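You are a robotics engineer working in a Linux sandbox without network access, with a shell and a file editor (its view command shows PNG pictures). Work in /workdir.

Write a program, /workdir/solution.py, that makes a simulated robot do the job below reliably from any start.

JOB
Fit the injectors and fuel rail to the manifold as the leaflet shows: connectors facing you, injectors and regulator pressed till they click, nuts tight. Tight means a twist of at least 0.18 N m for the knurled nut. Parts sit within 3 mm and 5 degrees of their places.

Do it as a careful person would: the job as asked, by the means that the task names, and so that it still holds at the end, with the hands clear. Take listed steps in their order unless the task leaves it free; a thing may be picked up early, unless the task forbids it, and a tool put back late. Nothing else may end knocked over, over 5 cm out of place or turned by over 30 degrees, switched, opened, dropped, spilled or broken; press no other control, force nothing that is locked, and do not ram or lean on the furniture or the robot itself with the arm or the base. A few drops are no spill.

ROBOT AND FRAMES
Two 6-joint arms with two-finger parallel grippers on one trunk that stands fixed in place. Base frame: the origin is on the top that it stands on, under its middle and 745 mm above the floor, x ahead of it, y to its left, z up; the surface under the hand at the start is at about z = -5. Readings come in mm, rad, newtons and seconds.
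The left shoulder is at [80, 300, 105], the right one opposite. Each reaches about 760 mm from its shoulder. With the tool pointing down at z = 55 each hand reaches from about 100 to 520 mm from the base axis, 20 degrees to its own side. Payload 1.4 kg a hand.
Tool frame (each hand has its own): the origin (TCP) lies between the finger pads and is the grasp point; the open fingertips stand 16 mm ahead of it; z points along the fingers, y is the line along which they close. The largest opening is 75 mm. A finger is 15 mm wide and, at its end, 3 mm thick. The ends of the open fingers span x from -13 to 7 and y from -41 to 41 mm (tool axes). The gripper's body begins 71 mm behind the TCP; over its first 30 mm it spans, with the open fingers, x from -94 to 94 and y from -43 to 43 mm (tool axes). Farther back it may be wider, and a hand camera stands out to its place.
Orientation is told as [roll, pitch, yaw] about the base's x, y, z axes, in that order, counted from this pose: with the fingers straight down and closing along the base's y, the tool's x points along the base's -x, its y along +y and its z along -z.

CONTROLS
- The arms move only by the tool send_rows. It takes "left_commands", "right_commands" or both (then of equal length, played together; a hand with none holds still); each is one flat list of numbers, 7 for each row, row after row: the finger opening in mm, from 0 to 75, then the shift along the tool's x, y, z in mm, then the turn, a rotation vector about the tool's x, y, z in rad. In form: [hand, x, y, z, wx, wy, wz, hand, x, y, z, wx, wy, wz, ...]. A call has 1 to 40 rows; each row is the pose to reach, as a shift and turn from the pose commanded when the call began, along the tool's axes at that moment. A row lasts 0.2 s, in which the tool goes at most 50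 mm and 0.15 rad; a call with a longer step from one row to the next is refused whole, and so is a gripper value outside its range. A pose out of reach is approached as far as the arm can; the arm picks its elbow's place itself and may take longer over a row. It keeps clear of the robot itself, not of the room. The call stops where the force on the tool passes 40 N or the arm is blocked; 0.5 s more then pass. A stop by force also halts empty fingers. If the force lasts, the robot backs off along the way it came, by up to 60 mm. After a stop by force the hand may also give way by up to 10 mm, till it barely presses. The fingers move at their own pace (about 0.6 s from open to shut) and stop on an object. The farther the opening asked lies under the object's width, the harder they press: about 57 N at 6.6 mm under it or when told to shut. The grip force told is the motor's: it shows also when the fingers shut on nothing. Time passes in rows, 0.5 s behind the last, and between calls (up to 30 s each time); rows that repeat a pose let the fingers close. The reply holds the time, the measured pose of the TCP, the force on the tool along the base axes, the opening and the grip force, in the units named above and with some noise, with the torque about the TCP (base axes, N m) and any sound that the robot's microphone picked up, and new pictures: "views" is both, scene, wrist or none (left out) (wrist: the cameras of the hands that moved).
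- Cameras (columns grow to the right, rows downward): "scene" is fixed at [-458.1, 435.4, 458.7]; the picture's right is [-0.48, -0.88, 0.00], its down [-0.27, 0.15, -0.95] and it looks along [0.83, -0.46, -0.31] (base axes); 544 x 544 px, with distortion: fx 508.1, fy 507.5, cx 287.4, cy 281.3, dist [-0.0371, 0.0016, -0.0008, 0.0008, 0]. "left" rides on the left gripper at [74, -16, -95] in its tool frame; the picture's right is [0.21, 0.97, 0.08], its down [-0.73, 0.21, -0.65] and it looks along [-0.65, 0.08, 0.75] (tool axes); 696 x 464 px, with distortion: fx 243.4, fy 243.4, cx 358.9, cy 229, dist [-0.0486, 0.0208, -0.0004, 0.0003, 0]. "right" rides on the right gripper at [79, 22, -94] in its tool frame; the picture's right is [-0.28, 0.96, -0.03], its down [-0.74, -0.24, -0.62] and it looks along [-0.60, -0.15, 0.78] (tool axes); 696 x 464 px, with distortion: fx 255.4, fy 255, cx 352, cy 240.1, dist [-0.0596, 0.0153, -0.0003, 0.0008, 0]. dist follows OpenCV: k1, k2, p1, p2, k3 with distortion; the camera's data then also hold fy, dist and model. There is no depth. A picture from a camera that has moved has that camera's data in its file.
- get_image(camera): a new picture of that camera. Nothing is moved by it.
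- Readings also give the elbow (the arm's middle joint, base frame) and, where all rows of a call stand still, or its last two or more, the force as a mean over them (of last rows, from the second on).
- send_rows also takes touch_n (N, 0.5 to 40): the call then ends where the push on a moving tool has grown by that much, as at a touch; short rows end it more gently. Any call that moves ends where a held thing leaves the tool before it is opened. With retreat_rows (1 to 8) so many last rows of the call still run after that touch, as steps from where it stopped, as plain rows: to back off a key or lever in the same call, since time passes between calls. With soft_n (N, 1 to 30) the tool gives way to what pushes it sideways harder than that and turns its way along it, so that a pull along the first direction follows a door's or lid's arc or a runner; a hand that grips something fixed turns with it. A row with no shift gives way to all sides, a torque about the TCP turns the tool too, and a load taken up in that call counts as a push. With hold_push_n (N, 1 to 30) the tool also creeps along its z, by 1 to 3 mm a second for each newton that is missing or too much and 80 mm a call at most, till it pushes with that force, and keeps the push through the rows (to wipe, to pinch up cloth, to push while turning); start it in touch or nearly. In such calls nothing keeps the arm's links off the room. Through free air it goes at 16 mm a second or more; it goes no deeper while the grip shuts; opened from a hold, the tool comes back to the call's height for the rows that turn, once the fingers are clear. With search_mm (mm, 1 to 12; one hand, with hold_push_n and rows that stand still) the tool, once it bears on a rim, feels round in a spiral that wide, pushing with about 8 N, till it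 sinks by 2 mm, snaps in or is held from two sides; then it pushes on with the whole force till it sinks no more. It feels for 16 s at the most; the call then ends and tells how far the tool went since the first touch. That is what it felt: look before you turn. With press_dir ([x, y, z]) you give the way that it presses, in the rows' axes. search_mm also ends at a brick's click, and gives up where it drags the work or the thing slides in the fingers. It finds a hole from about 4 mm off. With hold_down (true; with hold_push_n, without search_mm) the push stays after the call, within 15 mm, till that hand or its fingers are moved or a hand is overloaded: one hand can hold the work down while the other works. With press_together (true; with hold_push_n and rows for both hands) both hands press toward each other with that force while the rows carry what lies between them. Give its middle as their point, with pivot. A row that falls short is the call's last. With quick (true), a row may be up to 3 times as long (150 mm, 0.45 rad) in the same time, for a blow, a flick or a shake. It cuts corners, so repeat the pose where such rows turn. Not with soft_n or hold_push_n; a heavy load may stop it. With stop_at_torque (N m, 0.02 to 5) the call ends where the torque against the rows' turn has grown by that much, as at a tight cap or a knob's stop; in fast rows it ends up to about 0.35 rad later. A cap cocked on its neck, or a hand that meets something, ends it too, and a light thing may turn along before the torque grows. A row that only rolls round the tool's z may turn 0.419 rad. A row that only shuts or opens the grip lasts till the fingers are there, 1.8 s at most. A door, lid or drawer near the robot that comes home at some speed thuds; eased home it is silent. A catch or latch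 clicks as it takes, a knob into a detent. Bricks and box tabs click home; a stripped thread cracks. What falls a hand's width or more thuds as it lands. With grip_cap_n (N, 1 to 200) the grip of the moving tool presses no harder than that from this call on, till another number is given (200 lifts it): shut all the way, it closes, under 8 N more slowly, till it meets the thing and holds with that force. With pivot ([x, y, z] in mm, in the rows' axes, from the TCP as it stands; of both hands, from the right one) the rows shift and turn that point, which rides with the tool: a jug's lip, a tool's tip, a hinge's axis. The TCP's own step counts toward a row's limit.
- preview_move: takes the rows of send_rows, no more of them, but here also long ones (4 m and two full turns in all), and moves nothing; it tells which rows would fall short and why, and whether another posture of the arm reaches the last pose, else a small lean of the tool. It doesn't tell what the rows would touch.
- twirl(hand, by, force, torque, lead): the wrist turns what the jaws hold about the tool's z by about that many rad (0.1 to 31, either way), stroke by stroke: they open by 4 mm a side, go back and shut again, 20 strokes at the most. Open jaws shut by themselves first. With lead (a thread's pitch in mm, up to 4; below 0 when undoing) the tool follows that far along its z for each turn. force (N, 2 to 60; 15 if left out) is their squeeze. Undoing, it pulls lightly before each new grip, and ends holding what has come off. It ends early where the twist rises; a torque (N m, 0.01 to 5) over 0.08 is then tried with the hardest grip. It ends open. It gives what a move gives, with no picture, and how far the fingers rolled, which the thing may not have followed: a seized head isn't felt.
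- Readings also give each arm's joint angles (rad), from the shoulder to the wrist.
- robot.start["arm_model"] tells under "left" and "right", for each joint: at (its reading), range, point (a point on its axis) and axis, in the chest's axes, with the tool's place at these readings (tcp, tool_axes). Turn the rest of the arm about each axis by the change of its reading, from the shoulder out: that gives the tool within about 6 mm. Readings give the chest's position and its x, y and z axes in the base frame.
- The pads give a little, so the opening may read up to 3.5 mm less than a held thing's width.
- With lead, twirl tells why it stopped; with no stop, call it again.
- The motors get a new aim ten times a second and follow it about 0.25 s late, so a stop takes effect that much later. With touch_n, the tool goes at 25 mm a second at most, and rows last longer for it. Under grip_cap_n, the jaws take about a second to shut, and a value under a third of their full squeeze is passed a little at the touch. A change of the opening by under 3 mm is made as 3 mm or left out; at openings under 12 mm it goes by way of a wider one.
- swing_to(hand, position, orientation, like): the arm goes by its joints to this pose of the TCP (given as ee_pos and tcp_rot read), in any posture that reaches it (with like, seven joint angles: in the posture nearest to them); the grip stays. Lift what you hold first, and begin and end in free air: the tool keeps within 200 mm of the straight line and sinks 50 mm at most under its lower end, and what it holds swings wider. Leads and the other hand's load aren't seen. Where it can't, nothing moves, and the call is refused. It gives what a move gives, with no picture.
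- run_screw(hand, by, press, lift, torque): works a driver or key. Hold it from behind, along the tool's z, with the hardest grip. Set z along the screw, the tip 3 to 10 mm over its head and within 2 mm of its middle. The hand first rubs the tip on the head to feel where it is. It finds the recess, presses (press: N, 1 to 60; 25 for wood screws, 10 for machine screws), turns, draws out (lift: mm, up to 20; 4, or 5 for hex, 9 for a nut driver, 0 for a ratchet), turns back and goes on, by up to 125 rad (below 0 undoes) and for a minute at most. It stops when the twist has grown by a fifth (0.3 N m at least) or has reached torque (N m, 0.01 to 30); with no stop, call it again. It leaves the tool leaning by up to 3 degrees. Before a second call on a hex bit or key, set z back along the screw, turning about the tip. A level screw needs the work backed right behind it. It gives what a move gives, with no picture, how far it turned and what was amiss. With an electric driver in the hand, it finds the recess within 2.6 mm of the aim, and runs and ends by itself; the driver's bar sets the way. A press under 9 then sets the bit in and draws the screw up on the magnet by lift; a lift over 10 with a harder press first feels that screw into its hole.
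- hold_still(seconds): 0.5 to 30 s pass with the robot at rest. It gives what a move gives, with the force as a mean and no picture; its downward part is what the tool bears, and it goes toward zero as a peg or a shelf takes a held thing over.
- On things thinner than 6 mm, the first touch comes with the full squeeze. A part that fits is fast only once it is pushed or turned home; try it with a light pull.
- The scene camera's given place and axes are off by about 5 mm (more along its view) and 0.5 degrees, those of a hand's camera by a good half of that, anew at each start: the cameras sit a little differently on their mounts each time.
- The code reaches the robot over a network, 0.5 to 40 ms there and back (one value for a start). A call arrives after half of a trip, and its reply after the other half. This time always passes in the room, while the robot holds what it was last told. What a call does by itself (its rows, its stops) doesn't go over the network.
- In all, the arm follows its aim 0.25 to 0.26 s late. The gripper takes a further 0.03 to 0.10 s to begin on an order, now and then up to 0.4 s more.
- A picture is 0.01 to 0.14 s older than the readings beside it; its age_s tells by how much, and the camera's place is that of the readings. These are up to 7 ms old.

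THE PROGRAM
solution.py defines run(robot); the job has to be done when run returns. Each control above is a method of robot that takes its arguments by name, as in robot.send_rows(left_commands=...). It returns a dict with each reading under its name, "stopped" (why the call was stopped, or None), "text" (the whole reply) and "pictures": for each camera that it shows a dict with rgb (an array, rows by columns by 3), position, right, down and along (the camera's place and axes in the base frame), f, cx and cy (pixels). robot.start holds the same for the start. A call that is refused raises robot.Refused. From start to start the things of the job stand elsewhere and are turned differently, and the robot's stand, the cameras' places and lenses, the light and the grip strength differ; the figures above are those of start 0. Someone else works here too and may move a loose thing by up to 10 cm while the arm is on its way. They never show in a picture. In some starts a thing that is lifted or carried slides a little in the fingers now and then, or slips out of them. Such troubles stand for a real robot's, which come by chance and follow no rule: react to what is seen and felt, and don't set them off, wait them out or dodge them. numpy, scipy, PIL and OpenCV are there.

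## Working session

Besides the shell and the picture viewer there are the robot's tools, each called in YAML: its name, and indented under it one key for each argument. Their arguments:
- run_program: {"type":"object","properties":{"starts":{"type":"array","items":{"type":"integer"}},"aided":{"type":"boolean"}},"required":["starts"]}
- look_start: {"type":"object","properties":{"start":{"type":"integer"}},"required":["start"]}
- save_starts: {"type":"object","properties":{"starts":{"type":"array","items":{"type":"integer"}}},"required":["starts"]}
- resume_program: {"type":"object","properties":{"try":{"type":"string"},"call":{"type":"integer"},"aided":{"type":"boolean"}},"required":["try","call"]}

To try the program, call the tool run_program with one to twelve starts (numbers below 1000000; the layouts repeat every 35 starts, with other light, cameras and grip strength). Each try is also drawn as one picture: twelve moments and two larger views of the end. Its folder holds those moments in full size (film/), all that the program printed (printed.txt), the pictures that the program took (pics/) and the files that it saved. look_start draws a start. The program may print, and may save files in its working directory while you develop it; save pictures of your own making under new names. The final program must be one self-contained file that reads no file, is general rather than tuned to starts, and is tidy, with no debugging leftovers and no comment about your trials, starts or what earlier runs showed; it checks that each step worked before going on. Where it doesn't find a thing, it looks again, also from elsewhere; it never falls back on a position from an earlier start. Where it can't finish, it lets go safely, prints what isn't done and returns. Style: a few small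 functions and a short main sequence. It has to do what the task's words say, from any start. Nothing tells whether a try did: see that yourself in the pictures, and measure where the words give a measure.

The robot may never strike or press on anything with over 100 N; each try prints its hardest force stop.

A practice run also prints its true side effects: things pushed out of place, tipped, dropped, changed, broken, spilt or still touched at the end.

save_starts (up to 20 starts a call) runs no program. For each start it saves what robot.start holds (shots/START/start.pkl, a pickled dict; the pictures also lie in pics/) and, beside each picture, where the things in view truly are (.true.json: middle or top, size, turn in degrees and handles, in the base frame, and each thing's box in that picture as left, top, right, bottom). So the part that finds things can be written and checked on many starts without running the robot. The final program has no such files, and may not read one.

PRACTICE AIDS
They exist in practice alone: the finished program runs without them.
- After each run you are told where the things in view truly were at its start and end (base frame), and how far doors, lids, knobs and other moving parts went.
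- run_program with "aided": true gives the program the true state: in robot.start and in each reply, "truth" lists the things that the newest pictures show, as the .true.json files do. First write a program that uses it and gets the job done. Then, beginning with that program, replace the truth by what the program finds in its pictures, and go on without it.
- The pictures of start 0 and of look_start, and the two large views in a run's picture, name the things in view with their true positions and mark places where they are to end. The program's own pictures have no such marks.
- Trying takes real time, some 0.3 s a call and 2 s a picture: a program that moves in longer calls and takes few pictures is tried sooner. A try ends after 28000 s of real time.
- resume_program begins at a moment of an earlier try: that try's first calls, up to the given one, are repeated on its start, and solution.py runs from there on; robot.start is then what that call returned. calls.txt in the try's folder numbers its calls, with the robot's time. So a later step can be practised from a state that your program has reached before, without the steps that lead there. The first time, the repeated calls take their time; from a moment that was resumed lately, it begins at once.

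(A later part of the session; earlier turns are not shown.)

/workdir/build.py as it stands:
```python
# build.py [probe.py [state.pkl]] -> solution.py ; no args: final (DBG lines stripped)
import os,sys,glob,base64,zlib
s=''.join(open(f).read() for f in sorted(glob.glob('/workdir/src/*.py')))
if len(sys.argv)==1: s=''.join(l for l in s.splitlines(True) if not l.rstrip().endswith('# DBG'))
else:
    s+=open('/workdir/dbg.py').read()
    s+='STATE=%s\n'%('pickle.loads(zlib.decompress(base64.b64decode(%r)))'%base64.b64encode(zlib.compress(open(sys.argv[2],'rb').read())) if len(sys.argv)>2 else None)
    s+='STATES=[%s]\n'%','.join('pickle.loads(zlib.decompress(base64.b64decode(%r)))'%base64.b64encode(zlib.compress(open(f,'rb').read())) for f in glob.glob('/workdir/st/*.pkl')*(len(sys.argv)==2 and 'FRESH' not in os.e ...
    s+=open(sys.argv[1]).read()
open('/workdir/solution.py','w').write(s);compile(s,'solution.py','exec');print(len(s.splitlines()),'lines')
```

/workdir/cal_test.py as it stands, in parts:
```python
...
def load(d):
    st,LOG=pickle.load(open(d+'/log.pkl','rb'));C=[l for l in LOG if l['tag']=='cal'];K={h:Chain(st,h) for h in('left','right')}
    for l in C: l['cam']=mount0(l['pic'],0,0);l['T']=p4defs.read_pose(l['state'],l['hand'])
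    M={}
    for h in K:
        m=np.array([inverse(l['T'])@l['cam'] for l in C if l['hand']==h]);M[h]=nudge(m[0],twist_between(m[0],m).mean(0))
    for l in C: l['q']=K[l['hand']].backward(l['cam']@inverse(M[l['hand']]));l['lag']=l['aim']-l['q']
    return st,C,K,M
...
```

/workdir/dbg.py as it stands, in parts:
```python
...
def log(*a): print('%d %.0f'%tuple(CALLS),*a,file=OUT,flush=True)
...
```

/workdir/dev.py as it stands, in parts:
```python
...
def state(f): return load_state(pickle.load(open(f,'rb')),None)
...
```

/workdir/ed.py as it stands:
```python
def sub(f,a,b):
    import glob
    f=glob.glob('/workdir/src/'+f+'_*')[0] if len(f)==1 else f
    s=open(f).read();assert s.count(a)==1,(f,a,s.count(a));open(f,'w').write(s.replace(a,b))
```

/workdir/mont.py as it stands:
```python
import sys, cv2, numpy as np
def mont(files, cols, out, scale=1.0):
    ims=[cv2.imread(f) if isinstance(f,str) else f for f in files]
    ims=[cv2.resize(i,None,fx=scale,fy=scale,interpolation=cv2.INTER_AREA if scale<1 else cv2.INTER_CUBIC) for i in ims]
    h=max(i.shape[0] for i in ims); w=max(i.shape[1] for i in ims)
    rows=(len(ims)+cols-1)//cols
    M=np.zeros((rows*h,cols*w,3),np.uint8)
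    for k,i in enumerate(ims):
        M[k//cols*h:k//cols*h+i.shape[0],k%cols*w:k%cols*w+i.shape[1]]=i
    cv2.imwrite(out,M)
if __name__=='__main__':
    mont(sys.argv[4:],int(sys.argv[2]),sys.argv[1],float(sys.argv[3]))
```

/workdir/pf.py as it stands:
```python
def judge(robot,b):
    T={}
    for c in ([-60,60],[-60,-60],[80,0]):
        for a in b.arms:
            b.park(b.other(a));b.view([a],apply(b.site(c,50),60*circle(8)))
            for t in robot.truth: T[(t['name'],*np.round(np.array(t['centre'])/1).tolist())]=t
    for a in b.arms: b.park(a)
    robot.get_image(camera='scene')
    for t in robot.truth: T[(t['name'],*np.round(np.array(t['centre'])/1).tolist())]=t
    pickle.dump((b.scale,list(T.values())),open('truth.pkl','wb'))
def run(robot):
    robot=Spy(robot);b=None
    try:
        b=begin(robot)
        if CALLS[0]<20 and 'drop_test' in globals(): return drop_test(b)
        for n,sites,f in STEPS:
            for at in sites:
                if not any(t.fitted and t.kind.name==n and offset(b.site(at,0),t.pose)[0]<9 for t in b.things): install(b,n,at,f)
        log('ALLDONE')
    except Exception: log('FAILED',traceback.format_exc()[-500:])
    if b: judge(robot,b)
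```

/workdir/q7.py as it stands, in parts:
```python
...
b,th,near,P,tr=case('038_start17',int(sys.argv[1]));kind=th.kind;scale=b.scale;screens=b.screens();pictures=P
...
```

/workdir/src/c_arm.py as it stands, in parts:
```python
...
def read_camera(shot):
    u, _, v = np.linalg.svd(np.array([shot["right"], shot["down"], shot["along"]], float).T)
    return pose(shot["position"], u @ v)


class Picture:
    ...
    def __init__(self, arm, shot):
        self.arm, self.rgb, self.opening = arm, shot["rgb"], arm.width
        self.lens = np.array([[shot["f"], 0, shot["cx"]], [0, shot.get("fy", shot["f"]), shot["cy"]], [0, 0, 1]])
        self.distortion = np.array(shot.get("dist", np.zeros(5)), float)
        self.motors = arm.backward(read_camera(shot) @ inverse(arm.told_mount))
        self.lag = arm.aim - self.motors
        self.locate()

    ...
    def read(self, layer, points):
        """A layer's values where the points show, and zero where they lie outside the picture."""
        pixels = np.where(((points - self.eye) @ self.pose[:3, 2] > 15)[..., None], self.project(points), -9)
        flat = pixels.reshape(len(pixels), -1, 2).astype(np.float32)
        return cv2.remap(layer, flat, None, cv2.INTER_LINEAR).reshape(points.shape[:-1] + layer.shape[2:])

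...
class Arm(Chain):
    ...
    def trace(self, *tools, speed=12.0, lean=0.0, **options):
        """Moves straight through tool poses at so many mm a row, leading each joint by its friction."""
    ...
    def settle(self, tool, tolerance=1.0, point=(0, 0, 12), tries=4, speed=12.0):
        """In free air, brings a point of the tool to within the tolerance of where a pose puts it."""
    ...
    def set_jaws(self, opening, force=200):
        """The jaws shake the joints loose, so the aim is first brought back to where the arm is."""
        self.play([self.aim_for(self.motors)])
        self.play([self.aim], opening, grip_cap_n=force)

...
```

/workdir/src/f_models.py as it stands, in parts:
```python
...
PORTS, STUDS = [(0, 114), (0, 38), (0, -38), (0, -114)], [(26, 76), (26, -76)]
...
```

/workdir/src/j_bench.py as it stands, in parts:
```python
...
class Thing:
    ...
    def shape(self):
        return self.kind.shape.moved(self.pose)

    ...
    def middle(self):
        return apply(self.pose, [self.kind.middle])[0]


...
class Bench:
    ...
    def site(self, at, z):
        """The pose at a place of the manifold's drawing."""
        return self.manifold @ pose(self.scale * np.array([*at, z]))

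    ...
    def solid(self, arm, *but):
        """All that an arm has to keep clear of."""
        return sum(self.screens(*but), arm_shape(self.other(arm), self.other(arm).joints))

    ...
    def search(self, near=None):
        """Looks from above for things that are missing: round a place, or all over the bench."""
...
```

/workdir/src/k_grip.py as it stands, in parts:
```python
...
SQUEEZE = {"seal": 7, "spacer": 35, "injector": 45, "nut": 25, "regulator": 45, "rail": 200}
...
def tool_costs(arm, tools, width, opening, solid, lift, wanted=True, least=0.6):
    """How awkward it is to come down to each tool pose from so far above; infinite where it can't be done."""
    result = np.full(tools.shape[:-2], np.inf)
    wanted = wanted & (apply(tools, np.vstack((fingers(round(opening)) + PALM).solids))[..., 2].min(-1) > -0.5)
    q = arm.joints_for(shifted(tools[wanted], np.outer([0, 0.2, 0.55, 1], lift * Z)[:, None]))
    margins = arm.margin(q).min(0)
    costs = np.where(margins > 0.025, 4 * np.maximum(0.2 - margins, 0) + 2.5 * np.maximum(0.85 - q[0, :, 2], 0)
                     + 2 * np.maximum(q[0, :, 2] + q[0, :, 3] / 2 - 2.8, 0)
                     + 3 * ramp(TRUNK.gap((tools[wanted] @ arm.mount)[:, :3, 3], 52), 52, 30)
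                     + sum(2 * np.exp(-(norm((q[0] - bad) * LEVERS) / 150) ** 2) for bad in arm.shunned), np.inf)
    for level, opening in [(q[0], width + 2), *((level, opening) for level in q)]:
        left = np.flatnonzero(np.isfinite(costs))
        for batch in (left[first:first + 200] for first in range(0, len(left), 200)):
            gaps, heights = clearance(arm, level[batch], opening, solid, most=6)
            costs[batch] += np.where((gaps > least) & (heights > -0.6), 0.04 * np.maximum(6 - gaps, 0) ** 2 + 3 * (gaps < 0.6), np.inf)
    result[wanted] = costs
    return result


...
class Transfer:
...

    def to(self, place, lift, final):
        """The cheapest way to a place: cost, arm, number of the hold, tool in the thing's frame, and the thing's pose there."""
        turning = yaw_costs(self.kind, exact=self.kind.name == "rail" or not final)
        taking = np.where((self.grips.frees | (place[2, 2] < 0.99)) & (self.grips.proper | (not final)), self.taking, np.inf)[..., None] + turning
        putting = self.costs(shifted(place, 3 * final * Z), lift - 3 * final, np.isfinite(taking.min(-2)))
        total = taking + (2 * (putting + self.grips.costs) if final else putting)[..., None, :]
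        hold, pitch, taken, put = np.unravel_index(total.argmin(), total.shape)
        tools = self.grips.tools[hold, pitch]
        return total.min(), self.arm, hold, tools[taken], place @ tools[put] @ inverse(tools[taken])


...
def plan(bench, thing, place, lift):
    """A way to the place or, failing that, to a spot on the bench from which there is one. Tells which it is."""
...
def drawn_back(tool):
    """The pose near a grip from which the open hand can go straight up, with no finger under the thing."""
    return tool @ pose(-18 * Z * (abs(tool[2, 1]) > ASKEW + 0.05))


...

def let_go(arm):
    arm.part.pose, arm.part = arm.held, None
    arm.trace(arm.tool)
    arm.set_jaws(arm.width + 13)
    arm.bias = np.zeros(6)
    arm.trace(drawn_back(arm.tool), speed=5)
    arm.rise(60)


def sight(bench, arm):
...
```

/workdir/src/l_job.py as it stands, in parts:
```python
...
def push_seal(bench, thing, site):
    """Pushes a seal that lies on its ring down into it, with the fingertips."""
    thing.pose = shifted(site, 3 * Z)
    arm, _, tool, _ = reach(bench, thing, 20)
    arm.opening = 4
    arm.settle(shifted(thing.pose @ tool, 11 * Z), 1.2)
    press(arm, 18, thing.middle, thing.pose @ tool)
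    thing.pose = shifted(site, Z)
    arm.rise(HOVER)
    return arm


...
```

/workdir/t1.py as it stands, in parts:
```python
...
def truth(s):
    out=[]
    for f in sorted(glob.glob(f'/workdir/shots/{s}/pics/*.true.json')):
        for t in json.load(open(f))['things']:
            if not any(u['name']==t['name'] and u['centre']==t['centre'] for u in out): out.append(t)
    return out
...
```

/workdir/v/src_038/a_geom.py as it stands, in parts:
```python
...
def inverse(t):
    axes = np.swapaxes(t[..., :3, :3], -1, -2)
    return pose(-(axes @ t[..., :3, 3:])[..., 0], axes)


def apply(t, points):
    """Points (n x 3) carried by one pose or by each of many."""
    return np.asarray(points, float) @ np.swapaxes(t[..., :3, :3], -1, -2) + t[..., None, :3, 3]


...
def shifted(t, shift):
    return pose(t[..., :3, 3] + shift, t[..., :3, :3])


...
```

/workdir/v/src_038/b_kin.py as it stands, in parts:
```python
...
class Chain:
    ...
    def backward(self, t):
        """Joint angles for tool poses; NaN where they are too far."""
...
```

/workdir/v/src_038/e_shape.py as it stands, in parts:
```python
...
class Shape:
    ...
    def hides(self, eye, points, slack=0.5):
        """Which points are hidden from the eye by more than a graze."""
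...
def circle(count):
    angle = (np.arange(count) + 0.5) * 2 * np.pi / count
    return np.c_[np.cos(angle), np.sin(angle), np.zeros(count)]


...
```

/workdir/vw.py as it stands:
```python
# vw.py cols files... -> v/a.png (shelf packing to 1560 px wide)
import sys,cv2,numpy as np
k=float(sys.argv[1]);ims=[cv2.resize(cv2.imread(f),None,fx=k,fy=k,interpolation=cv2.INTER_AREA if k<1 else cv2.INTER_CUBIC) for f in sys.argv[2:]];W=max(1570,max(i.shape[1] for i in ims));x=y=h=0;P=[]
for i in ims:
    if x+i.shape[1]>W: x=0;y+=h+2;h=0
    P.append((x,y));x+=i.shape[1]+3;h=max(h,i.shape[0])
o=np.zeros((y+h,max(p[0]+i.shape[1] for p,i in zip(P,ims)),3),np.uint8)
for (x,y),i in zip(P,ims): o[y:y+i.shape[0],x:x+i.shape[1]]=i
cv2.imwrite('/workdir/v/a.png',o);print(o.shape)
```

```bash
cd /workdir; A=1088 N=30 W=220 ./lg 042_start15 '.' ; cat src/f_models.py
```

```text
1088 1744 joint injector [547. 256. 10.] 1.23 1.27
1088 1744 stock rail[234. -53. 21.] seal[378. -31. 45.] injector stand[412. 120. 14.] regulator stand[304. -399. 9.] injector[376. -32. 85.] injector[282. 338. 9.] regulator[308. -484. 19.] nut[195. -236. 9.] nut[432. 31
1088 1744 plan injector [547.41 256.05 10.05] direct 4.87 left hold 0 pitch 68 [387.17 -179.5 31.92]
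1089 1751 travel left 1 [0.14 0.6 1.37 0.86 1.83 1.1 ]
1092 1755 refit injector 0.60 1.52 [0.62 -0.69 0.39 0.4 0.54 -0.08]
1094 1757 settle left 2 [-0.1 0.68 -0.17] [0.31 -1.02 -1.47 -0.25 0.62 1.16]
1096 1759 settle left 2 [-0.52 0.11 -1.19] [0.17 1.01 -0.2 -1.57 1.11 1.61]
1097 1760 settle left 1 [-0.77 -0.1 0.08] [0.17 1.01 -0.2 -1.57 1.11 1.61]
1099 1762 grip injector width 10.3 of 11.7 45.3 off [-0.72 0.71 0.42]
1101 1764 travel left 3 [1.28 1.22 0.44 1.25 2.72 -1.83]
1106 1780 settle left 3 [-1.03 -0.82 -0.59] [-3.05 -7.96 23.64 -23.31 -3.9 -8.75]
1107 1782 travel right 1 [-0.14 0.28 1.55 1.06 0.71 -1.19]
1110 1786 register left 0.46 [4.41 -1.86 -3.31 -3.79 11.63 -9.8 ] doubt 8.6
1111 1786 register right 0.43 [-0.42 -1.24 -1.7 0.1 2.6 1.16] doubt 0
1111 1786 sight injector 0.46 1 [-4.82 0.06 -2.07 -0.09 -0.31 0. ]
1111 1786 == state over injector cpu 483 real 2466
1114 1789 settle left 3 [0.78 0.7 -3.28] [-1.29 -12.02 16.2 -16.88 8.15 -2.6 ]
1115 1791 feel [0.78 0.7 0.22] -> [-1.62 -2.15 8.31] seen [-1.62 -2.15 8.31] [-0.2 -0.9 -0.8] [([386 -174 93] tilt 2 yaw 176 [49 137])]
1118 1794 settle left 2 [-0.92 0.5 1.43] [2.65 -1.36 -4.38 2.68 8.57 6.82]
1119 1794 FAILED .register(hand.look()) for hand in bench.arms]
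 ~~~~~~~~~~~~~~^^^^^^^^^^^^^
 File "solution.py" line 1337 in register
 return align(picture shape self.manifold screens 0.005)
 File "solution.py" line 1237 in align
 seen support _ = fit(shape t [picture] twists screens 60 + int(60 * doubt) 12 + 3 * doubt)
 ~~~^^^^^^^^^^^^
ValueError: cannot convert float NaN to integer
1120 1794 travel right 1 [-0.34 -0.6 1.88 1.31 1.55 0.02]
1122 1799 travel left 2 [0.55 0.46 1.4 1.16 0.84 1.88]
1127 1814 travel right 1 [-0.34 -0.6 1.88 1.31 1.55 0.02]


# The gripper in its tool frame: the finger on the +y side when shut, the body, and about where the camera is.
FINGER = (hull([7, 0, 16], [-5, 0, 16], [7, 3, 16], [-5, 3, 16], [7, 0, -66], [7, 27, -66], [-60, 0, -46],
               [-60, 13, -46], [-60, 0, -66], [-60, 19, -66])
          + hull([-60, 0, -46], [-60, 13, -46], [-96, 0, -61], [-96, 14, -61], [-96, 0, -73], [-96, 14, -73],
                 [7, 0, -73], [7, 27, -73], [7, 0, -66], [7, 27, -66]))
PALM = (box([-94, -43, -92], [0, 43, -66]) + rod(30, -195, -92, (-44, 0)) + box([-96, -16, -118], [-70, 16, -92]))
CAMERA = [84, 0, -104]

TRUNK = sum([box([20, y - 112, 0], [97, y + 112, 16]) + box([22, y - 107, 38], [98, y + 107, 66])
             + rod(35, 0, 65, (62, y)) + rod(46, 65, 150, (64, y)) for y in (-300, 300)],
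            rod(58, 0, 70) + rod(28, 0, 150) + rod(40, 150, 900))


@functools.lru_cache(maxsize=None)
def fingers(opening):
    finger = FINGER.moved(pose([0, opening / 2, 0]))
    return finger + finger.moved(np.diag([1.0, -1, 1, 1]))


# The parts at their usual size. Each stands on its origin as it will in the end, with x away from the robot.
PORTS, STUDS = [(0, 114), (0, 38), (0, -38), (0, -114)], [(26, 76), (26, -76)]
BLOCK_HEIGHT, STUD_TOP, RAIL_HEIGHT, SOCKET = 41.5, 96.8, 63.8, (0, -152)
ALONG_X = pose(axes=about(Y, np.pi / 2))
MANIFOLD = sum(
    [rod(15.4, 0, 4, at) + ring(10.4, 4, at) + rod(16, 42, 80, (16, at[1]), rims=(0, 0)).moved(ALONG_X) for at in PORTS]
    + [rod(9.9, 0, 4, at) + rod(3.8, 4, 75.3, at, rims=(0, 0)) + rod(3.9, 75.3, STUD_TOP, at) for at in STUDS]
    + [rod(6.2, -33, -29, (x, y), rims=(0, 1)) for x in (-39.3, 106.5) for y in (-159, 159)]
    + [box([-51, -170, -BLOCK_HEIGHT], [116, 170, -33], 8), beam(74, 110, -143, 143, -33, 2, 11)],
    box([-24, -150, -33], [42, 150, 0]))
SEAL = rod(10, 0, 9.6) + ring(5.2, 9.6)
SPACER = rod(9.4, 0, 65.5) + ring(5.2, 65.5)
NUT = rod(12.8, 4, 15) + ring(4.5, 15) + rod(9, 0, 4) + ring(4.5, 0)
INJECTOR = (rod(4.8, 0, 18.5) + rod(9.5, 18.5, 37) + rod(10, 37, 63.4) + rod(10, 63.4, 68.8, top=6, rims=(0, 0))
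            + rod(6, 68.8, 84, rims=(0, 0)) + ring(6, 78.5) + ring(6, 80.8) + rod(6, 84, 87.7, top=4.4, rims=(0, 1))
            + box([-23.6, -7.7, 46.4], [-6, 7.7, 58.4], 2.5) + Shape(creases=box([-23.8, -5.8, 48.1], [-20, 5.8, 56], 2.5).creases))
REGULATOR = (rod(5, 0, 11.7, rims=(1, 0)) + rod(5, 11.7, 15.6, top=18) + rod(18, 15.6, 25, rims=(0, 1)) + rod(20, 25, 29)
             + rod(15.7, 29, 45) + rod(15.7, 45, 48, top=7, rims=(0, 0)) + rod(2.5, 48, 58.4))
RAIL = sum(
    [rod(10.5, 0, 13.8, at) for at in PORTS]
    + [box([9, y - 14.2, 6], [40, y + 14.2, 10.5], 3) + ring(4.6, 10.5, (x, y)) for x, y in STUDS]
    + [rod(12, 32.3, 46.5, SOCKET) + ring(6.4, 46.5, SOCKET), line([-6, 139, 31.3], [6, 139, 31.3]),
       rod(3.5, 140, 162).moved(pose([0, 0, 23.4], about(X, -np.pi / 2)))],
    beam(-8.8, 8.8, -168.5, 140, 14.5, 32.3, 1.8))
STAND_SIZES = {"injector stand": (170, 40, 28), "regulator stand": (60, 60, 20)}
```

```bash
cd /workdir; A=85 N=75 W=200 ./lg 042_start37 'grip|feel|inspect|thud|press|sight|!!|plan' | awk '$1<300'
```

```text
92 150 sight seal 0.43 2 [1.99 1.05 3.81 -0.51 -1.86 -0.02]
96 155 feel [1.36 1.6 2.24] -> [0.16 0.01 -2.87] seen [0.16 0.01 -2.87] [-1.3 -1.4 1.5] [([373 -66 52] tilt 2 yaw 94 [46 57])]
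108 178 inspect seal aside 3.5 height 4.2 tilt 13.9 yaw -6.9 False [([373 -67 50] tilt 15 yaw 93 [41 59])]
108 178 plan seal [370.8 -65.69 52.02] direct 0.89 right hold 0 pitch 0 [372.18 -67.82 43.17]
121 202 grip seal width 16.1 of 20.8 7.1 off [-0.87 0.07 -0.24]
130 213 sight seal 0.47 2 [2.01 1.8 2.84 -0.62 -4.42 0.07]
133 218 feel [0.43 -0.26 2.91] -> [0.06 1.31 -1.49] seen [0.06 1.31 -1.49] [-0.6 -0.8 0.7] [([373 -66 52] tilt 5 yaw 112 [46 59])]
145 243 inspect seal aside 4 height 4.3 tilt 23.2 yaw 6.9 False [([374 -67 49] tilt 24 yaw 105 [40 58])]
145 243 plan seal [371.62 -65.43 52.04] direct 1.39 right hold 0 pitch 7 [372.18 -67.82 43.17]
156 265 grip seal width 16.1 of 20.8 7.3 off [0.22 -0.36 0.19]
165 277 sight seal 0.55 1 [-0.83 0. -0.63 -0.11 -2.17 -0.06]
169 282 feel [-0.89 -1.11 2.9 ] -> [-0.66 0.86 -0.47] seen [-0.66 0.86 -0.47] [-1 0 2.8] [([374 -69 50] tilt 1 yaw 153 [45 56])]
181 297 inspect seal aside 0.4 height 4.2 tilt 2.1 yaw 52.6 False [([374 -69 50] tilt 1 yaw 153 [45 56])]
189 312 press 18 [-2.56 0.15 -3.53] [0.4 1.2 20.3] False
198 334 inspect seal aside 0.2 height 0.1 tilt 1.9 yaw 0 False [([375 -69 46] tilt 0 yaw 153 [41 51])]
198 334 plan seal [277.44 97.03 4.33] direct 0.37 right hold 0 pitch 0 [381.5 -146.19 43.12]
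209 352 grip seal width 15.4 of 20.8 5.9 off [-0.94 -0.63 -0.71]
218 366 sight seal 0.43 2 [0.77 -0.01 -1.89 0.11 -1.68 -0.06]
221 370 feel [-0.21 -0.14 3.84] -> [-0.59 -0.28 -0.27] seen [-0.59 -0.28 -0.27] [-0.4 0.1 2.2] [([383 -148 50] tilt 2 yaw 148 [45 56])]
233 392 inspect seal aside 0.7 height 4.1 tilt 2.6 yaw 165 False [([383 -148 50] tilt 2 yaw 148 [45 56])]
241 405 press 18 [-1.58 -1.95 -4.55] [-0.9 0.3 18] False
250 424 inspect seal aside 0.2 height 0 tilt 1.6 yaw -0 False [([384 -147 46] tilt 0 yaw 148 [41 51])]
250 424 plan seal [454.88 -424.81 5.83] direct 0.36 right hold 0 pitch 0 [390.82 -224.56 43.07]
262 445 grip seal width 16.1 of 20.8 7.2 off [-1.02 0.07 0.29]
271 462 sight seal 0.41 2 [-1.06 -0.17 -0.19 -0.09 -1.32 -0.11]
274 465 feel [-0.81 -0.31 3.37] -> [0.52 0.02 -1.8 ] seen [0.52 0.02 -1.8 ] [-0.5 -0.3 0.2] [([393 -226 48] tilt 1 yaw 166 [43 54])]
277 468 !! send_rows None heard: thud thud thud
278 468 !! send_rows None heard: thud
286 480 MISHAP the seal is not where it was put [inspect] [([384 -147 46] tilt 0 yaw 148 [41 51])]
```

```bash
cd /workdir; ls runs/042_start37/s | grep -E 'sight.jpg'; python3 vw.py 1 runs/042_start37/s/0092_sight.jpg runs/042_start37/s/0130_sight.jpg runs/042_start37/s/0165_sight.jpg runs/042_start37/s/0271_sight.jpg; grep -h "sight seal" runs/042_*/out.txt | awk '{print $5}' | sort -n | awk '{a[NR]=$1} END{for(i=1;i<=NR;i+=int(NR/15)) printf "%s ", a[i]; print ""}'
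```

```text
0092_sight.jpg
0130_sight.jpg
0165_sight.jpg
0218_sight.jpg
0271_sight.jpg
0456_sight.jpg
(522, 1566, 3)
0.34 0.40 0.42 0.43 0.43 0.44 0.45 0.47 0.47 0.49 0.49 0.50 0.51 0.53 0.55 0.59 
```

View /workdir/v/a.png

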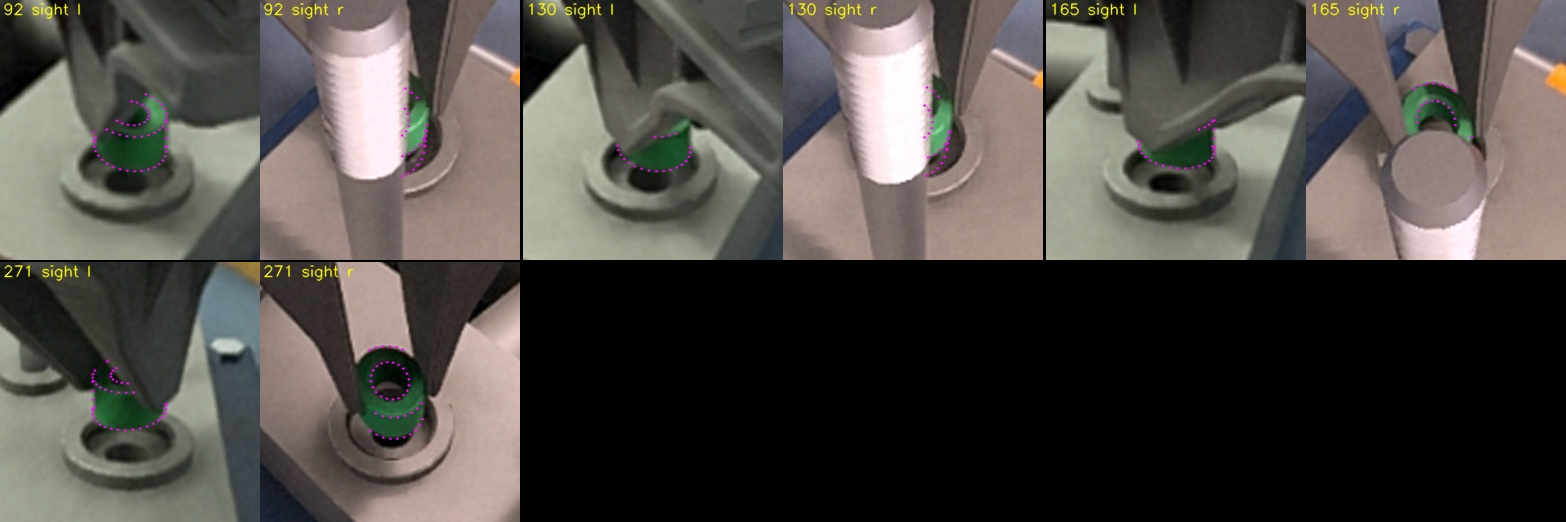

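```bash
cd /workdir; A=108 N=75 W=200 ./lg 042_start15 'grip|feel|inspect|thud|press|sight|!!' | awk '$1<530'; grep -n "def hides" -A14 src/e_shape.py
```

```text
108 177 inspect seal aside 0.8 height -0 tilt 0.7 yaw 15 False [([380 -32 36] tilt 0 yaw 21 [31 41])]
119 193 grip seal width 14.5 of 19.5 7.1 off [-0.27 -0.38 0.06]
128 208 sight seal 0.43 2 [-1.57 -0.06 0.77 -0.18 -0.58 -0.03]
132 213 feel [1.5 -0.92 3.47] -> [0.12 0.13 -2.06] seen [0.12 0.13 -2.06] [1.2 -0.8 1.4] [([384 -105 40] tilt 1 yaw 163 [35 45])]
144 229 inspect seal aside 0.6 height 4.1 tilt 1.7 yaw 52.4 False [([384 -105 40] tilt 1 yaw 163 [35 45])]
155 243 press 18 [-6.22 -0.53 -2.63] [-0.9 -0.6 16.9] False
164 258 inspect seal aside 1.6 height 2.8 tilt 17.5 yaw -0 False [([384 -106 39] tilt 18 yaw 163 [30 47])]
179 275 grip seal width 28.3 of 19.5 6.2 off [-0.41 0.65 0.85]
214 347 press 18 [-4.47 0.72 -1.05] [-1.1 0.8 20.9] False
224 363 inspect seal aside 1.8 height 2.3 tilt 13.9 yaw 0.7 False [([385 -106 38] tilt 16 yaw 162 [31 46])]
235 388 grip seal width 23 of 19.5 5.4 off [1. -3.64 0.5 ]
272 445 press 18 [-6.1 -0.76 -2.5 ] [-2.6 -0.3 21.4] False
281 461 inspect seal aside 2 height 2.6 tilt 13.7 yaw 0.5 False [([385 -106 39] tilt 16 yaw 162 [31 46])]
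292 481 grip seal width 21.4 of 19.5 10.6 off [-0.19 4.21 0.71]
334 574 grip seal width 28.8 of 19.5 4.8 off [0.11 -0.27 0.28]
368 624 press 18 [-2.8 -1.97 -0.12] [-1.1 -0.8 19.4] False
377 643 inspect seal aside 2 height 1.4 tilt 18.3 yaw -1.1 False [([385 -106 38] tilt 14 yaw 151 [30 46])]
394 690 grip seal width 14.5 of 19.5 5.3 off [0.21 0.48 -0.87]
417 724 grip seal width 15 of 19.5 6.6 off [-0.3 -0.24 0.56]
429 744 sight seal 0.41 2 [-1.45 -0.42 -0.09 0.19 -1.51 0.02]
431 747 feel [-0.84 0.18 3.2 ] -> [0.76 0.74 0.11] seen [0.76 0.74 0.11] [-0.3 -2.7 2.8] [([384 -105 40] tilt 0 yaw 46 [35 45])]
443 761 inspect seal aside 1 height 3.7 tilt 1.8 yaw -112.4 False [([384 -105 40] tilt 0 yaw 46 [35 45])]
452 777 press 18 [-4.87 -0.81 -1.28] [-0.1 -0.5 16.1] False
461 794 inspect seal aside 2 height 2.7 tilt 17.8 yaw 1.2 False [([385 -106 39] tilt 18 yaw 46 [30 47])]
474 832 grip seal width 13.3 of 19.5 8.3 off [0.92 -0.41 -0.24]
494 857 grip seal width 14.3 of 19.5 6.8 off [0.01 0.99 0.35]
506 877 sight seal 0.52 1 [0.01 -1.33 -0.77 0.24 -0.25 0.06]
510 881 feel [-0.34 0.34 4.28] -> [0.35 0.23 -1.89] seen [0.35 0.23 -1.89] [0.4 -1.8 -0.7] [([385 -106 38] tilt 0 yaw -103 [33 43])]
522 900 inspect seal aside 0.3 height -0.2 tilt 0.6 yaw -150 False [([385 -106 36] tilt 0 yaw -103 [31 41])]
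46:    def hides(self, eye, points, slack=0.5):
47-        """Which points are hidden from the eye by more than a graze."""
48-        hidden = np.zeros(len(points), bool)
49-        for face in self.faces:
50-            start, rate = face[:, :3] @ eye + face[:, 3] + slack, (points - eye) @ face[:, :3].T
51-            crossing = -start / np.where(abs(rate) < 1e-9, 1e-9, rate)
52-            hidden |= np.where(rate < 0, crossing, 0).max(1) < np.where(rate >= 0, crossing, 1).min(1, initial=1)
53-        return hidden
54-
55-    def edges(self, eye):
56-        """Points and directions of all edges, hidden or not, as seen from the eye."""
57-        centre, axis, (radius, slope, hand) = self.sides[:, :3], self.sides[:, 3:6], self.sides[:, 6:].T
58-        along = ((eye - centre) * axis).sum(1)
59-        across = eye - centre - along[:, None] * axis
60-        cosine = np.clip((radius + slope * along) / np.maximum(norm(across), 1e-6), -1, 1)[:, None]
```

```bash
cd /workdir; cat > q10.py <<'E'
import glob,re,sys,numpy as np
np.set_printoptions(suppress=True,linewidth=200,precision=1)
R=[];N=[]
for f in sorted(glob.glob('runs/%s*/out.txt'%(sys.argv[1] if sys.argv[1:] else '0[34]'))):
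    p=None;last=[9]*3
    for l in open(f):
        m=re.search(r'reach seal \S+ (\w+) hold (\d) pitch (\S+)',l)
        if m: rc=[m[1]=='left',int(m[2]),float(m[3])]
        m=re.search(r'press 18 \[(.*?)\] \[(.*?)\]',l)
        if m: p=[*rc,*last,*map(float,m[1].split()),eval(m[2])[2]]
        m=re.search(r'inspect seal aside (\S+) height (\S+) tilt (\S+)',l)
        if m:
            last=list(map(float,m.groups()))
            if p: R.append(p+last);N.append(f[5:16]+':'+l.split()[0])
            p=None
R=np.array(R);first=R[:,5]<8;bad=(R[:,-1]>4)|(R[:,-2]>1.5)
print(len(R),'flat before',first.sum(),'bad',(first&bad).sum(),'tilted before',(~first).sum(),'bad',(~first&bad).sum())
print('mean',R[first].mean(0),'sd',R[first].std(0))
for r,n in zip(R[bad],np.array(N)[bad]): print(n,r)
for p in np.unique(R[:,2]): k=first&(R[:,2]==p);print(p,k.sum(),R[k,6:9].mean(0),R[k,6:9].std(0))
E
python3 q10.py 2>/dev/null | cut -c1-130 | head -50
```

```text
163 flat before 144 bad 7 tilted before 19 bad 5
mean [ 0.3  0.   0.3  0.8  3.9  1.8 -1.6 -0.  -3.6 19.   0.4  0.1  1.8] sd [0.5 0.  2.9 0.4 0.6 1.4 1.7 2.2 1.1 1.4 0.3 0.6 3.1]
035_start18:245 [ 1.   0.   0.   0.9  4.   1.4 -1.8  5.  -2.1 18.6  1.1  2.  12.9]
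037_start16:188 [ 0.   0.   0.   1.5  4.6  2.1 -4.8  1.4 -1.4 20.   0.4  0.9  4.9]
037_start19:132 [ 1.   0.   0.   0.8  4.5  0.6 -2.1  4.7 -3.7 20.7  1.8  3.  14.7]
038_start14:127 [ 1.   0.   7.   0.7  3.9  1.9 -0.8  4.5 -3.  19.2  2.   2.8 19.3]
038_start14:186 [ 1.   0.   7.   2.   2.8 19.3 -1.7  4.9 -4.8 18.7  3.2  2.8 20.2]
042_start15:164 [ 1.   0.  15.   0.6  4.1  1.7 -6.2 -0.5 -2.6 16.9  1.6  2.8 17.5]
042_start15:224 [ 0.   0.  15.   1.6  2.8 17.5 -4.5  0.7 -1.1 20.9  1.8  2.3 13.9]
042_start15:281 [ 0.   0.  15.   1.8  2.3 13.9 -6.1 -0.8 -2.5 21.4  2.   2.6 13.7]
042_start15:377 [  0.    0.  -15.    2.    2.6  13.7  -2.8  -2.   -0.1  19.4   2.    1.4  18.3]
042_start15:461 [  1.    0.  -22.    1.    3.7   1.8  -4.9  -0.8  -1.3  16.1   2.    2.7  17.8]
042_start42:403 [ 0.   0.   0.   1.8  3.  16.1 -5.9  1.7 -3.5 21.6  1.6  2.9 16.3]
042_start57:278 [ 0.   0.   0.   1.   4.1  2.1 -6.5  0.8 -1.8 20.7  2.1  3.  16. ]
-22.0 1 [-4.9 -0.8 -1.3] [0. 0. 0.]
-15.0 0 [nan nan nan] [nan nan nan]
-7.0 1 [-0.7 -1.  -2.9] [0. 0. 0.]
0.0 132 [-1.5 -0.2 -3.7] [1.5 2.2 1.1]
7.0 9 [-2.2  2.1 -3.6] [2.7 1.7 0.7]
15.0 1 [-6.2 -0.5 -2.6] [0. 0. 0.]
```

```bash
cd /workdir; cat > q11.py <<'E'
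import glob,re,sys,pickle,numpy as np
np.set_printoptions(suppress=True,linewidth=200,precision=1)
for f in sorted(glob.glob('runs/%s*/truth.pkl'%(sys.argv[1] if sys.argv[1:] else '0[34]'))):
    o=open(f[:-9]+'out.txt').read()
    if 'ALLDONE' not in o: continue
    s,T=pickle.load(open(f,'rb'))
    g=lambda n:[t for t in T if n in t['name'] and 'stand' not in t['name']]
    r=g('fuel')[0];I=sorted(g('orange'),key=lambda t:-t['centre'][1])
    w=lambda y:int((y-r['yaw']+45)%90-45)
    L=re.findall(r"inspect injector aside \S+ height \S+ tilt \S+ yaw (\S+) .*'yaw', (-?\d+).*\n.*done injector",o)
    print(f[5:16],[float(a) for a,b in L],[w(int(b)) for a,b in L],[w(t['yaw']) for t in I])
E
python3 q11.py
```

```text
032_start4/ [-0.1, -1.9, -0.7, 0.4] [0, -2, 0, 0] [0, -2, 0, 0]
033_start0/ [0.9, 1.2, 0.3, 0.5] [1, 1, 0, 1] [1, 1, 0, 1]
033_start5/ [-1.5, 0.7, -1.5, 0.5] [-1, 1, -1, 1] [-1, 1, -1, 1]
033_start6/ [0.9, -0.3, -1.2, -0.5] [0, 1, 0, 0] [0, 1, -1, 0]
033_start7/ [0.8, -0.5, -0.1, 0.0] [1, 0, 0, 0] [1, 0, 0, 0]
033_start8/ [-0.0, -0.7, -0.6, -0.9] [0, 0, 0, 0] [0, 0, 0, -1]
034_start12 [0.1, -0.8, 0.9, -1.2] [0, 0, 1, 0] [0, 0, 1, 0]
034_start13 [-0.9, 0.8, -0.5, -0.1] [-1, 0, -1, 0] [0, 0, -1, 0]
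035_start18 [1.1, 0.2, -0.5, 0.0] [1, 0, -1, 0] [0, 0, -1, 0]
035_start9/ [0.6, -1.1, -0.1, 0.8] [0, -1, -1, 0] [0, -1, -1, 0]
037_start11 [-0.7, -0.5, -0.4, -1.0] [0, 0, 0, -1] [-4, 0, 0, 1]
037_start19 [-1.2, 0.4, -1.0, 0.6] [-1, 0, -1, 0] [-1, 0, -1, 0]
037_start21 [1.0, 0.1, -0.8, -0.9] [1, 1, 0, 0] [1, 1, 0, 0]
037_start22 [0.8, 0.3, -0.2, -0.5] [0, 0, 0, -1] [0, 0, 0, 0]
037_start3/ [0.6, 1.0, -0.6, 0.3] [1, 1, 0, 1] [1, 1, 0, 1]
038_start1/ [-0.3, 0.0, 0.6, -1.1] [1, 1, 1, 0] [0, 1, 1, 0]
038_start10 [1.7, 1.2, -0.7, 1.7] [0, 1, -1, 1] [1, 1, -1, 1]
038_start14 [-0.3, 0.3, -0.7, -0.3] [0, 0, -1, 0] [0, 0, -1, 0]
038_start2/ [-0.5, -1.5, -0.5, -0.0] [-1, -1, 0, 1] [-1, -1, 0, 1]
038_start23 [0.6, -0.3, -0.7, -1.0] [1, 0, 0, 0] [1, 0, 0, 0]
038_start24 [1.9, -0.7, -0.2, 2.0] [2, 0, 0, 2] [2, 0, 0, 2]
042_start16 [-0.4, -0.1, -0.3, 0.6] [0, 0, 0, 0] [0, 0, 0, 0]
042_start17 [1.2, 1.3, -0.8, -1.8] [0, 0, -2, -3] [0, 0, -2, -3]
042_start40 [0.3, -0.1, 1.0, -0.2] [0, 0, 1, 1] [0, 0, 1, 1]
042_start42 [1.5, -1.1, -0.8, 0.2] [1, 0, -1, 0] [1, 0, 0, 0]
042_start48 [0.5, 0.7, 1.6, 0.3] [37, 37, 1, 0] [0, 0, 1, 0]
042_start55 [1.7, 1.0, 0.6, 0.2] [2, 1, 0, 0] [2, 1, 0, 0]
042_start56 [0.6, 0.1, 0.1, 0.6] [1, 1, 1, 1] [0, 1, 1, 1]
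042_start57 [0.2, -0.3, -1.0, -0.4] [1, 0, 0, 0] [1, 0, 0, 0]
```

```bash
cd /workdir; cp -r src v/src_042; cat > e.py <<'E'
from ed import sub
sub('c','''        self.motors = arm.backward(read_camera(shot) @ inverse(arm.told_mount))
''','''        motors = arm.backward(read_camera(shot) @ inverse(arm.told_mount))
        self.motors = motors if abs(motors - arm.motors).max() < 0.02 else arm.motors
''')
sub('k','''    costs = np.where(margins > 0.025, 4 * np.maximum(0.2 - margins, 0) + 2.5 * np.maximum(0.85 - q[0, :, 2], 0)
                     + 2 * np.maximum(q[0, :, 2] + q[0, :, 3] / 2 - 2.8, 0)
''','''    costs = np.where(margins > 0.025, 4 * np.maximum(0.2 - margins, 0) + 2.5 * np.maximum(0.85 - q[0, :, 2], 0)
                     + 10 * np.maximum(0.65 - q[-1, :, 2], 0) + 2 * np.maximum(q[0, :, 2] + q[0, :, 3] / 2 - 2.8, 0)
''')
sub('k','''def let_go(arm):
    arm.part.pose, arm.part = arm.held, None
    arm.trace(arm.tool)
    arm.set_jaws(arm.width + 13)
    arm.bias = np.zeros(6)
    arm.trace(drawn_back(arm.tool), speed=5)
''','''def let_go(arm):
    """Opens the hand and takes it up. The cap on the grip stays till then, as a harder squeeze would pop a seal out."""
    squeeze, arm.part.pose, arm.part = SQUEEZE[arm.part.kind.name], arm.held, None
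    arm.trace(arm.tool)
    arm.set_jaws(arm.width + 13, squeeze)
    log('  let go', arm.opening, arm.width)  # DBG
    arm.bias = np.zeros(6)
    arm.trace(drawn_back(arm.tool), speed=5, grip_cap_n=200)
''')
sub('l','''    arm.opening = 4
    arm.settle(shifted(thing.pose @ tool, 11 * Z), 1.2)
''','''    arm.opening = 9
    arm.settle(shifted(thing.pose @ tool, 11 * Z), 1.2)
    arm.trace(shifted(thing.pose @ tool, 2 * Z), speed=2)
    log('    touch', (arm.tool - thing.pose @ tool)[:3, 3], arm.reply[arm.name + '_ft_force'], arm.width)  # DBG
''')
sub('k','''    def to(self, place, lift, final):''','''    def blindness(self, place):
        """For each grip, how much of a thing held at a place other things hide from the hand's camera."""
        eyes = (place @ self.grips.tools @ self.arm.mount)[..., :3, 3]
        return np.mean([self.solid.hides(point, eyes.reshape(-1, 3)) for point in apply(place, 9 * circle(8))], 0).reshape(eyes.shape[:-1])

    def to(self, place, lift, final):''')
sub('k','''        total = taking + (2 * (putting + self.grips.costs) if final else putting)[..., None, :]
''','''        if final:
            putting = 2 * (putting + self.grips.costs) + (2 * self.blindness(shifted(place, 15 * Z)) if self.kind.name == "seal" else 0)
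        total = taking + putting[..., None, :]
''')
E
PYTHONPATH=. python3 e.py; sed -n 1,60p dev.py | cut -c1-220
```

```text
import os;os.environ.setdefault('OPENBLAS_NUM_THREADS','1')
import glob,pickle,sys,json,time,os
for _f in sorted(glob.glob('/workdir/src/*.py')): exec(compile(open(_f).read(),_f,'exec'))
from mont import mont
_d=os.getcwd();os.makedirs('/tmp/dev',exist_ok=True);os.chdir('/tmp/dev');exec(compile(open('/workdir/dbg.py').read(),'dbg.py','exec'));os.chdir(_d);OUT=sys.stdout
def snap(*a,**k): pass
np.set_printoptions(suppress=True,linewidth=200,precision=2)
class FakeRobot:
    def __init__(s,st): s.start=st
def load_log(d):
    st,LOG,kw=pickle.load(open(d if d.endswith('pkl') else d+'/log.pkl','rb'));arms={}
    for h in('left','right'):
        a=Arm.__new__(Arm);Chain.__init__(a,st,h);a.name=h;a.reply=st;a.part=a.grip=None;a.opening=0;a.hear(st);a.home=a.motors;a.shunned=[];arms[h]=a
    P=[]
    for l in LOG:
        p=unpack(l,arms[l['hand']]);p.arm.told_mount=l['told_mount'];p.arm.assume(np.r_[l['errors'],[0]*3][:30]);p.arm.foot=l.get('foot',p.arm.foot);p.arm.gains=l.get('gains');P.append(p)
    return st,arms,P,kw
def vcrop(p,c,size,out=330,up=Z,gain=1.):
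    z=unit(c-p.eye);x=unit(np.cross(z,up));y=np.cross(z,x);g=np.linspace(-size/2,size/2,out);U,V=np.meshgrid(g,g)
    uv=p.project(c+U[...,None]*x+V[...,None]*y).astype(np.float32);im=cv2.remap(p.rgb[...,::-1],uv[...,0],uv[...,1],cv2.INTER_CUBIC)
    if gain!=1: im=(255*(im/255.)**(1/gain)).astype(np.uint8)
    def f(P):
        d=np.asarray(P,float)-p.eye;d=d*(norm(c-p.eye)/(d@z))[...,None];return (np.stack([d@x,d@y],-1)/size+.5)*(out-1)
    return im,f
def dline(im,a,b,col): cv2.line(im,tuple((np.clip(a,-2e3,2e3)*16).astype(int)),tuple((np.clip(b,-2e3,2e3)*16).astype(int)),col,1,cv2.LINE_AA,4)
def wire(im,f,shape,T,col):
    for c in shape.solids:
        h=ConvexHull(c);uv=f(apply(T,c))
        for k,s in enumerate(h.simplices):
            for m,nb in enumerate(h.neighbors[k]):
                if nb>k and h.equations[k,:3]@h.equations[nb,:3]<.9: a,b=np.delete(s,m);dline(im,uv[a],uv[b],col)
def show(shape,t,views,size=110,out=260,screens=(),gain=1.2,c=None):
    ims=[];c=apply(t,[np.vstack(shape.solids).mean(0)])[0] if c is None else c
    for p in views:
        im,f=vcrop(p,c,size,out,up=Z+.01*X,gain=gain);w=outline(shape,t,p,screens)[0]
        for u in f(w): cv2.circle(im,tuple((u*16).astype(int)),12,(255,0,255),-1,cv2.LINE_AA,4)
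        ims.append(im)
    return ims
def setup(s):
    st,arms,P,kw=load_log(f'sv/{s}.pkl');P=[p for p in P if p.tag=='cal'];M,sc=pickle.load(open(f'sv/m{s}.pkl','rb'));balance_colours(arms.values(),P,M,sc)
    return arms,P,M,sc,kw
def plot(series,w=390,h=260,lim=None,title=''):
    im=np.full((h,w,3),255,np.uint8);lo,hi=lim or (min(np.nanmin(s) for s in series),max(np.nanmax(s) for s in series));hi+=1e-9
    for s,c in zip(series,[(0,0,0),(0,0,220),(0,160,0),(220,0,0),(200,0,200),(0,160,200)]):
        p=np.c_[np.linspace(5,w-5,len(s)),h-8-(np.array(s)-lo)/(hi-lo)*(h-28)];cv2.polylines(im,[(p*16).astype(np.int32)],False,c,1,cv2.LINE_AA,4)
    cv2.putText(im,'%s %.2f..%.2f'%(title,lo,hi),(4,14),0,.45,(0,0,0),1,cv2.LINE_AA);im[-1]=im[:,-1]=0;return im
def unpack(l,arm):
    p=Picture.__new__(Picture);p.__dict__.update(l);p.arm=arm
    if 'jpg' in l: p.rgb=cv2.imdecode(l['jpg'],1)
    return p
def fake_bench(s):
    arms,P,M,sc,kw=setup(s);b=Bench.__new__(Bench);b.arms=list(arms.values());b.manifold,b.scale=M,sc;b.kinds=make_kinds(sc);b.block=MANIFOLD.moved(scale=sc)
    b.fixed=[b.block.moved(M),find_leaflet(kw['pts'],M),find_neighbours(P),TRUNK];b.things=[Thing(b.kinds[n],t) for n,f in pickle.load(open(f'sv/f{s}.pkl','rb')).items() for t in f]
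    for a in b.arms: a.aim=a.motors=PARK.copy();a.aim_known=True;a.bias=np.zeros(6);a.reply={a.name+'_gripper_width':0.}
    return b
def load_snap(f,b):
    n,t,L=pickle.load(open(f,'rb'));return b.kinds[n],t,[unpack(l,[a for a in b.arms if a.name==l['hand']][0]) for l in L]
def state(f): return load_state(pickle.load(open(f,'rb')),None)
def to_truth(b,s):
    from t1 import truth
```

```bash
cd /workdir; cat > z1.py <<'E'
from dev import *
import dev
for run,tag in ('042_start15',-1),('042_start37',0):
    f=sorted(glob.glob(f'runs/{run}/s/*_state.pkl'))[tag];b=state(f)
    if tag:
        th=[t for t in b.things if t.kind.name=='injector' and t.middle[0]>500][0]
        plan(b,th,b.site(PORTS[2],-8.8),36)
    else:
        for k in range(4):
            th=[t for t in b.things if t.kind.name=='seal'][k];t0=time.time()
            d,arm,h,tool,goal=plan(b,th,b.site(PORTS[k],0),22)
            eye=(goal@tool@arm.mount)[:3,3]+13*Z;print(b.fixed[0].hides(eye,apply(shifted(goal,15*Z),9*circle(8))).mean(),time.time()-t0)
E
python3 z1.py
```

```text
1111 0 plan injector [547.97 255.4   10.39] relay 1.58 left hold 0 pitch 82 [298.89  99.48   9.62]
72 0 plan seal [277.44  97.03   4.33] direct 0.36 right hold 0 pitch 0 [372.18 -67.82  43.17]
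0.0 7.359416961669922
72 0 plan seal [ 323.47 -189.26    4.57] direct 2.03 right hold 0 pitch 0 [ 381.5  -146.19   43.12]
0.0 3.7647037506103516
72 0 plan seal [255.49 133.17   4.3 ] direct 0.37 right hold 0 pitch 0 [ 390.82 -224.56   43.07]
0.0 5.029234886169434
72 0 plan seal [ 454.88 -424.81    5.83] direct 0.36 right hold 0 pitch 0 [ 400.14 -302.93   43.03]
0.0 4.0975282192230225
```

```bash
cd /workdir; cat > e.py <<'E'
from ed import sub
sub('l','''        except Mishap as mishap:
            thing.hemmed =''','''        except (Mishap, ValueError) as mishap:
            thing.hemmed =''')
sub('l','''    except Mishap as mishap:
        print(''','''    except (Mishap, ValueError) as mishap:
        print(''')
E
PYTHONPATH=. python3 e.py; FRESH=1 python3 build.py pf.py; python3 -c "import ast;ast.parse(open('solution.py').read())"
```

```text
2046 lines
```

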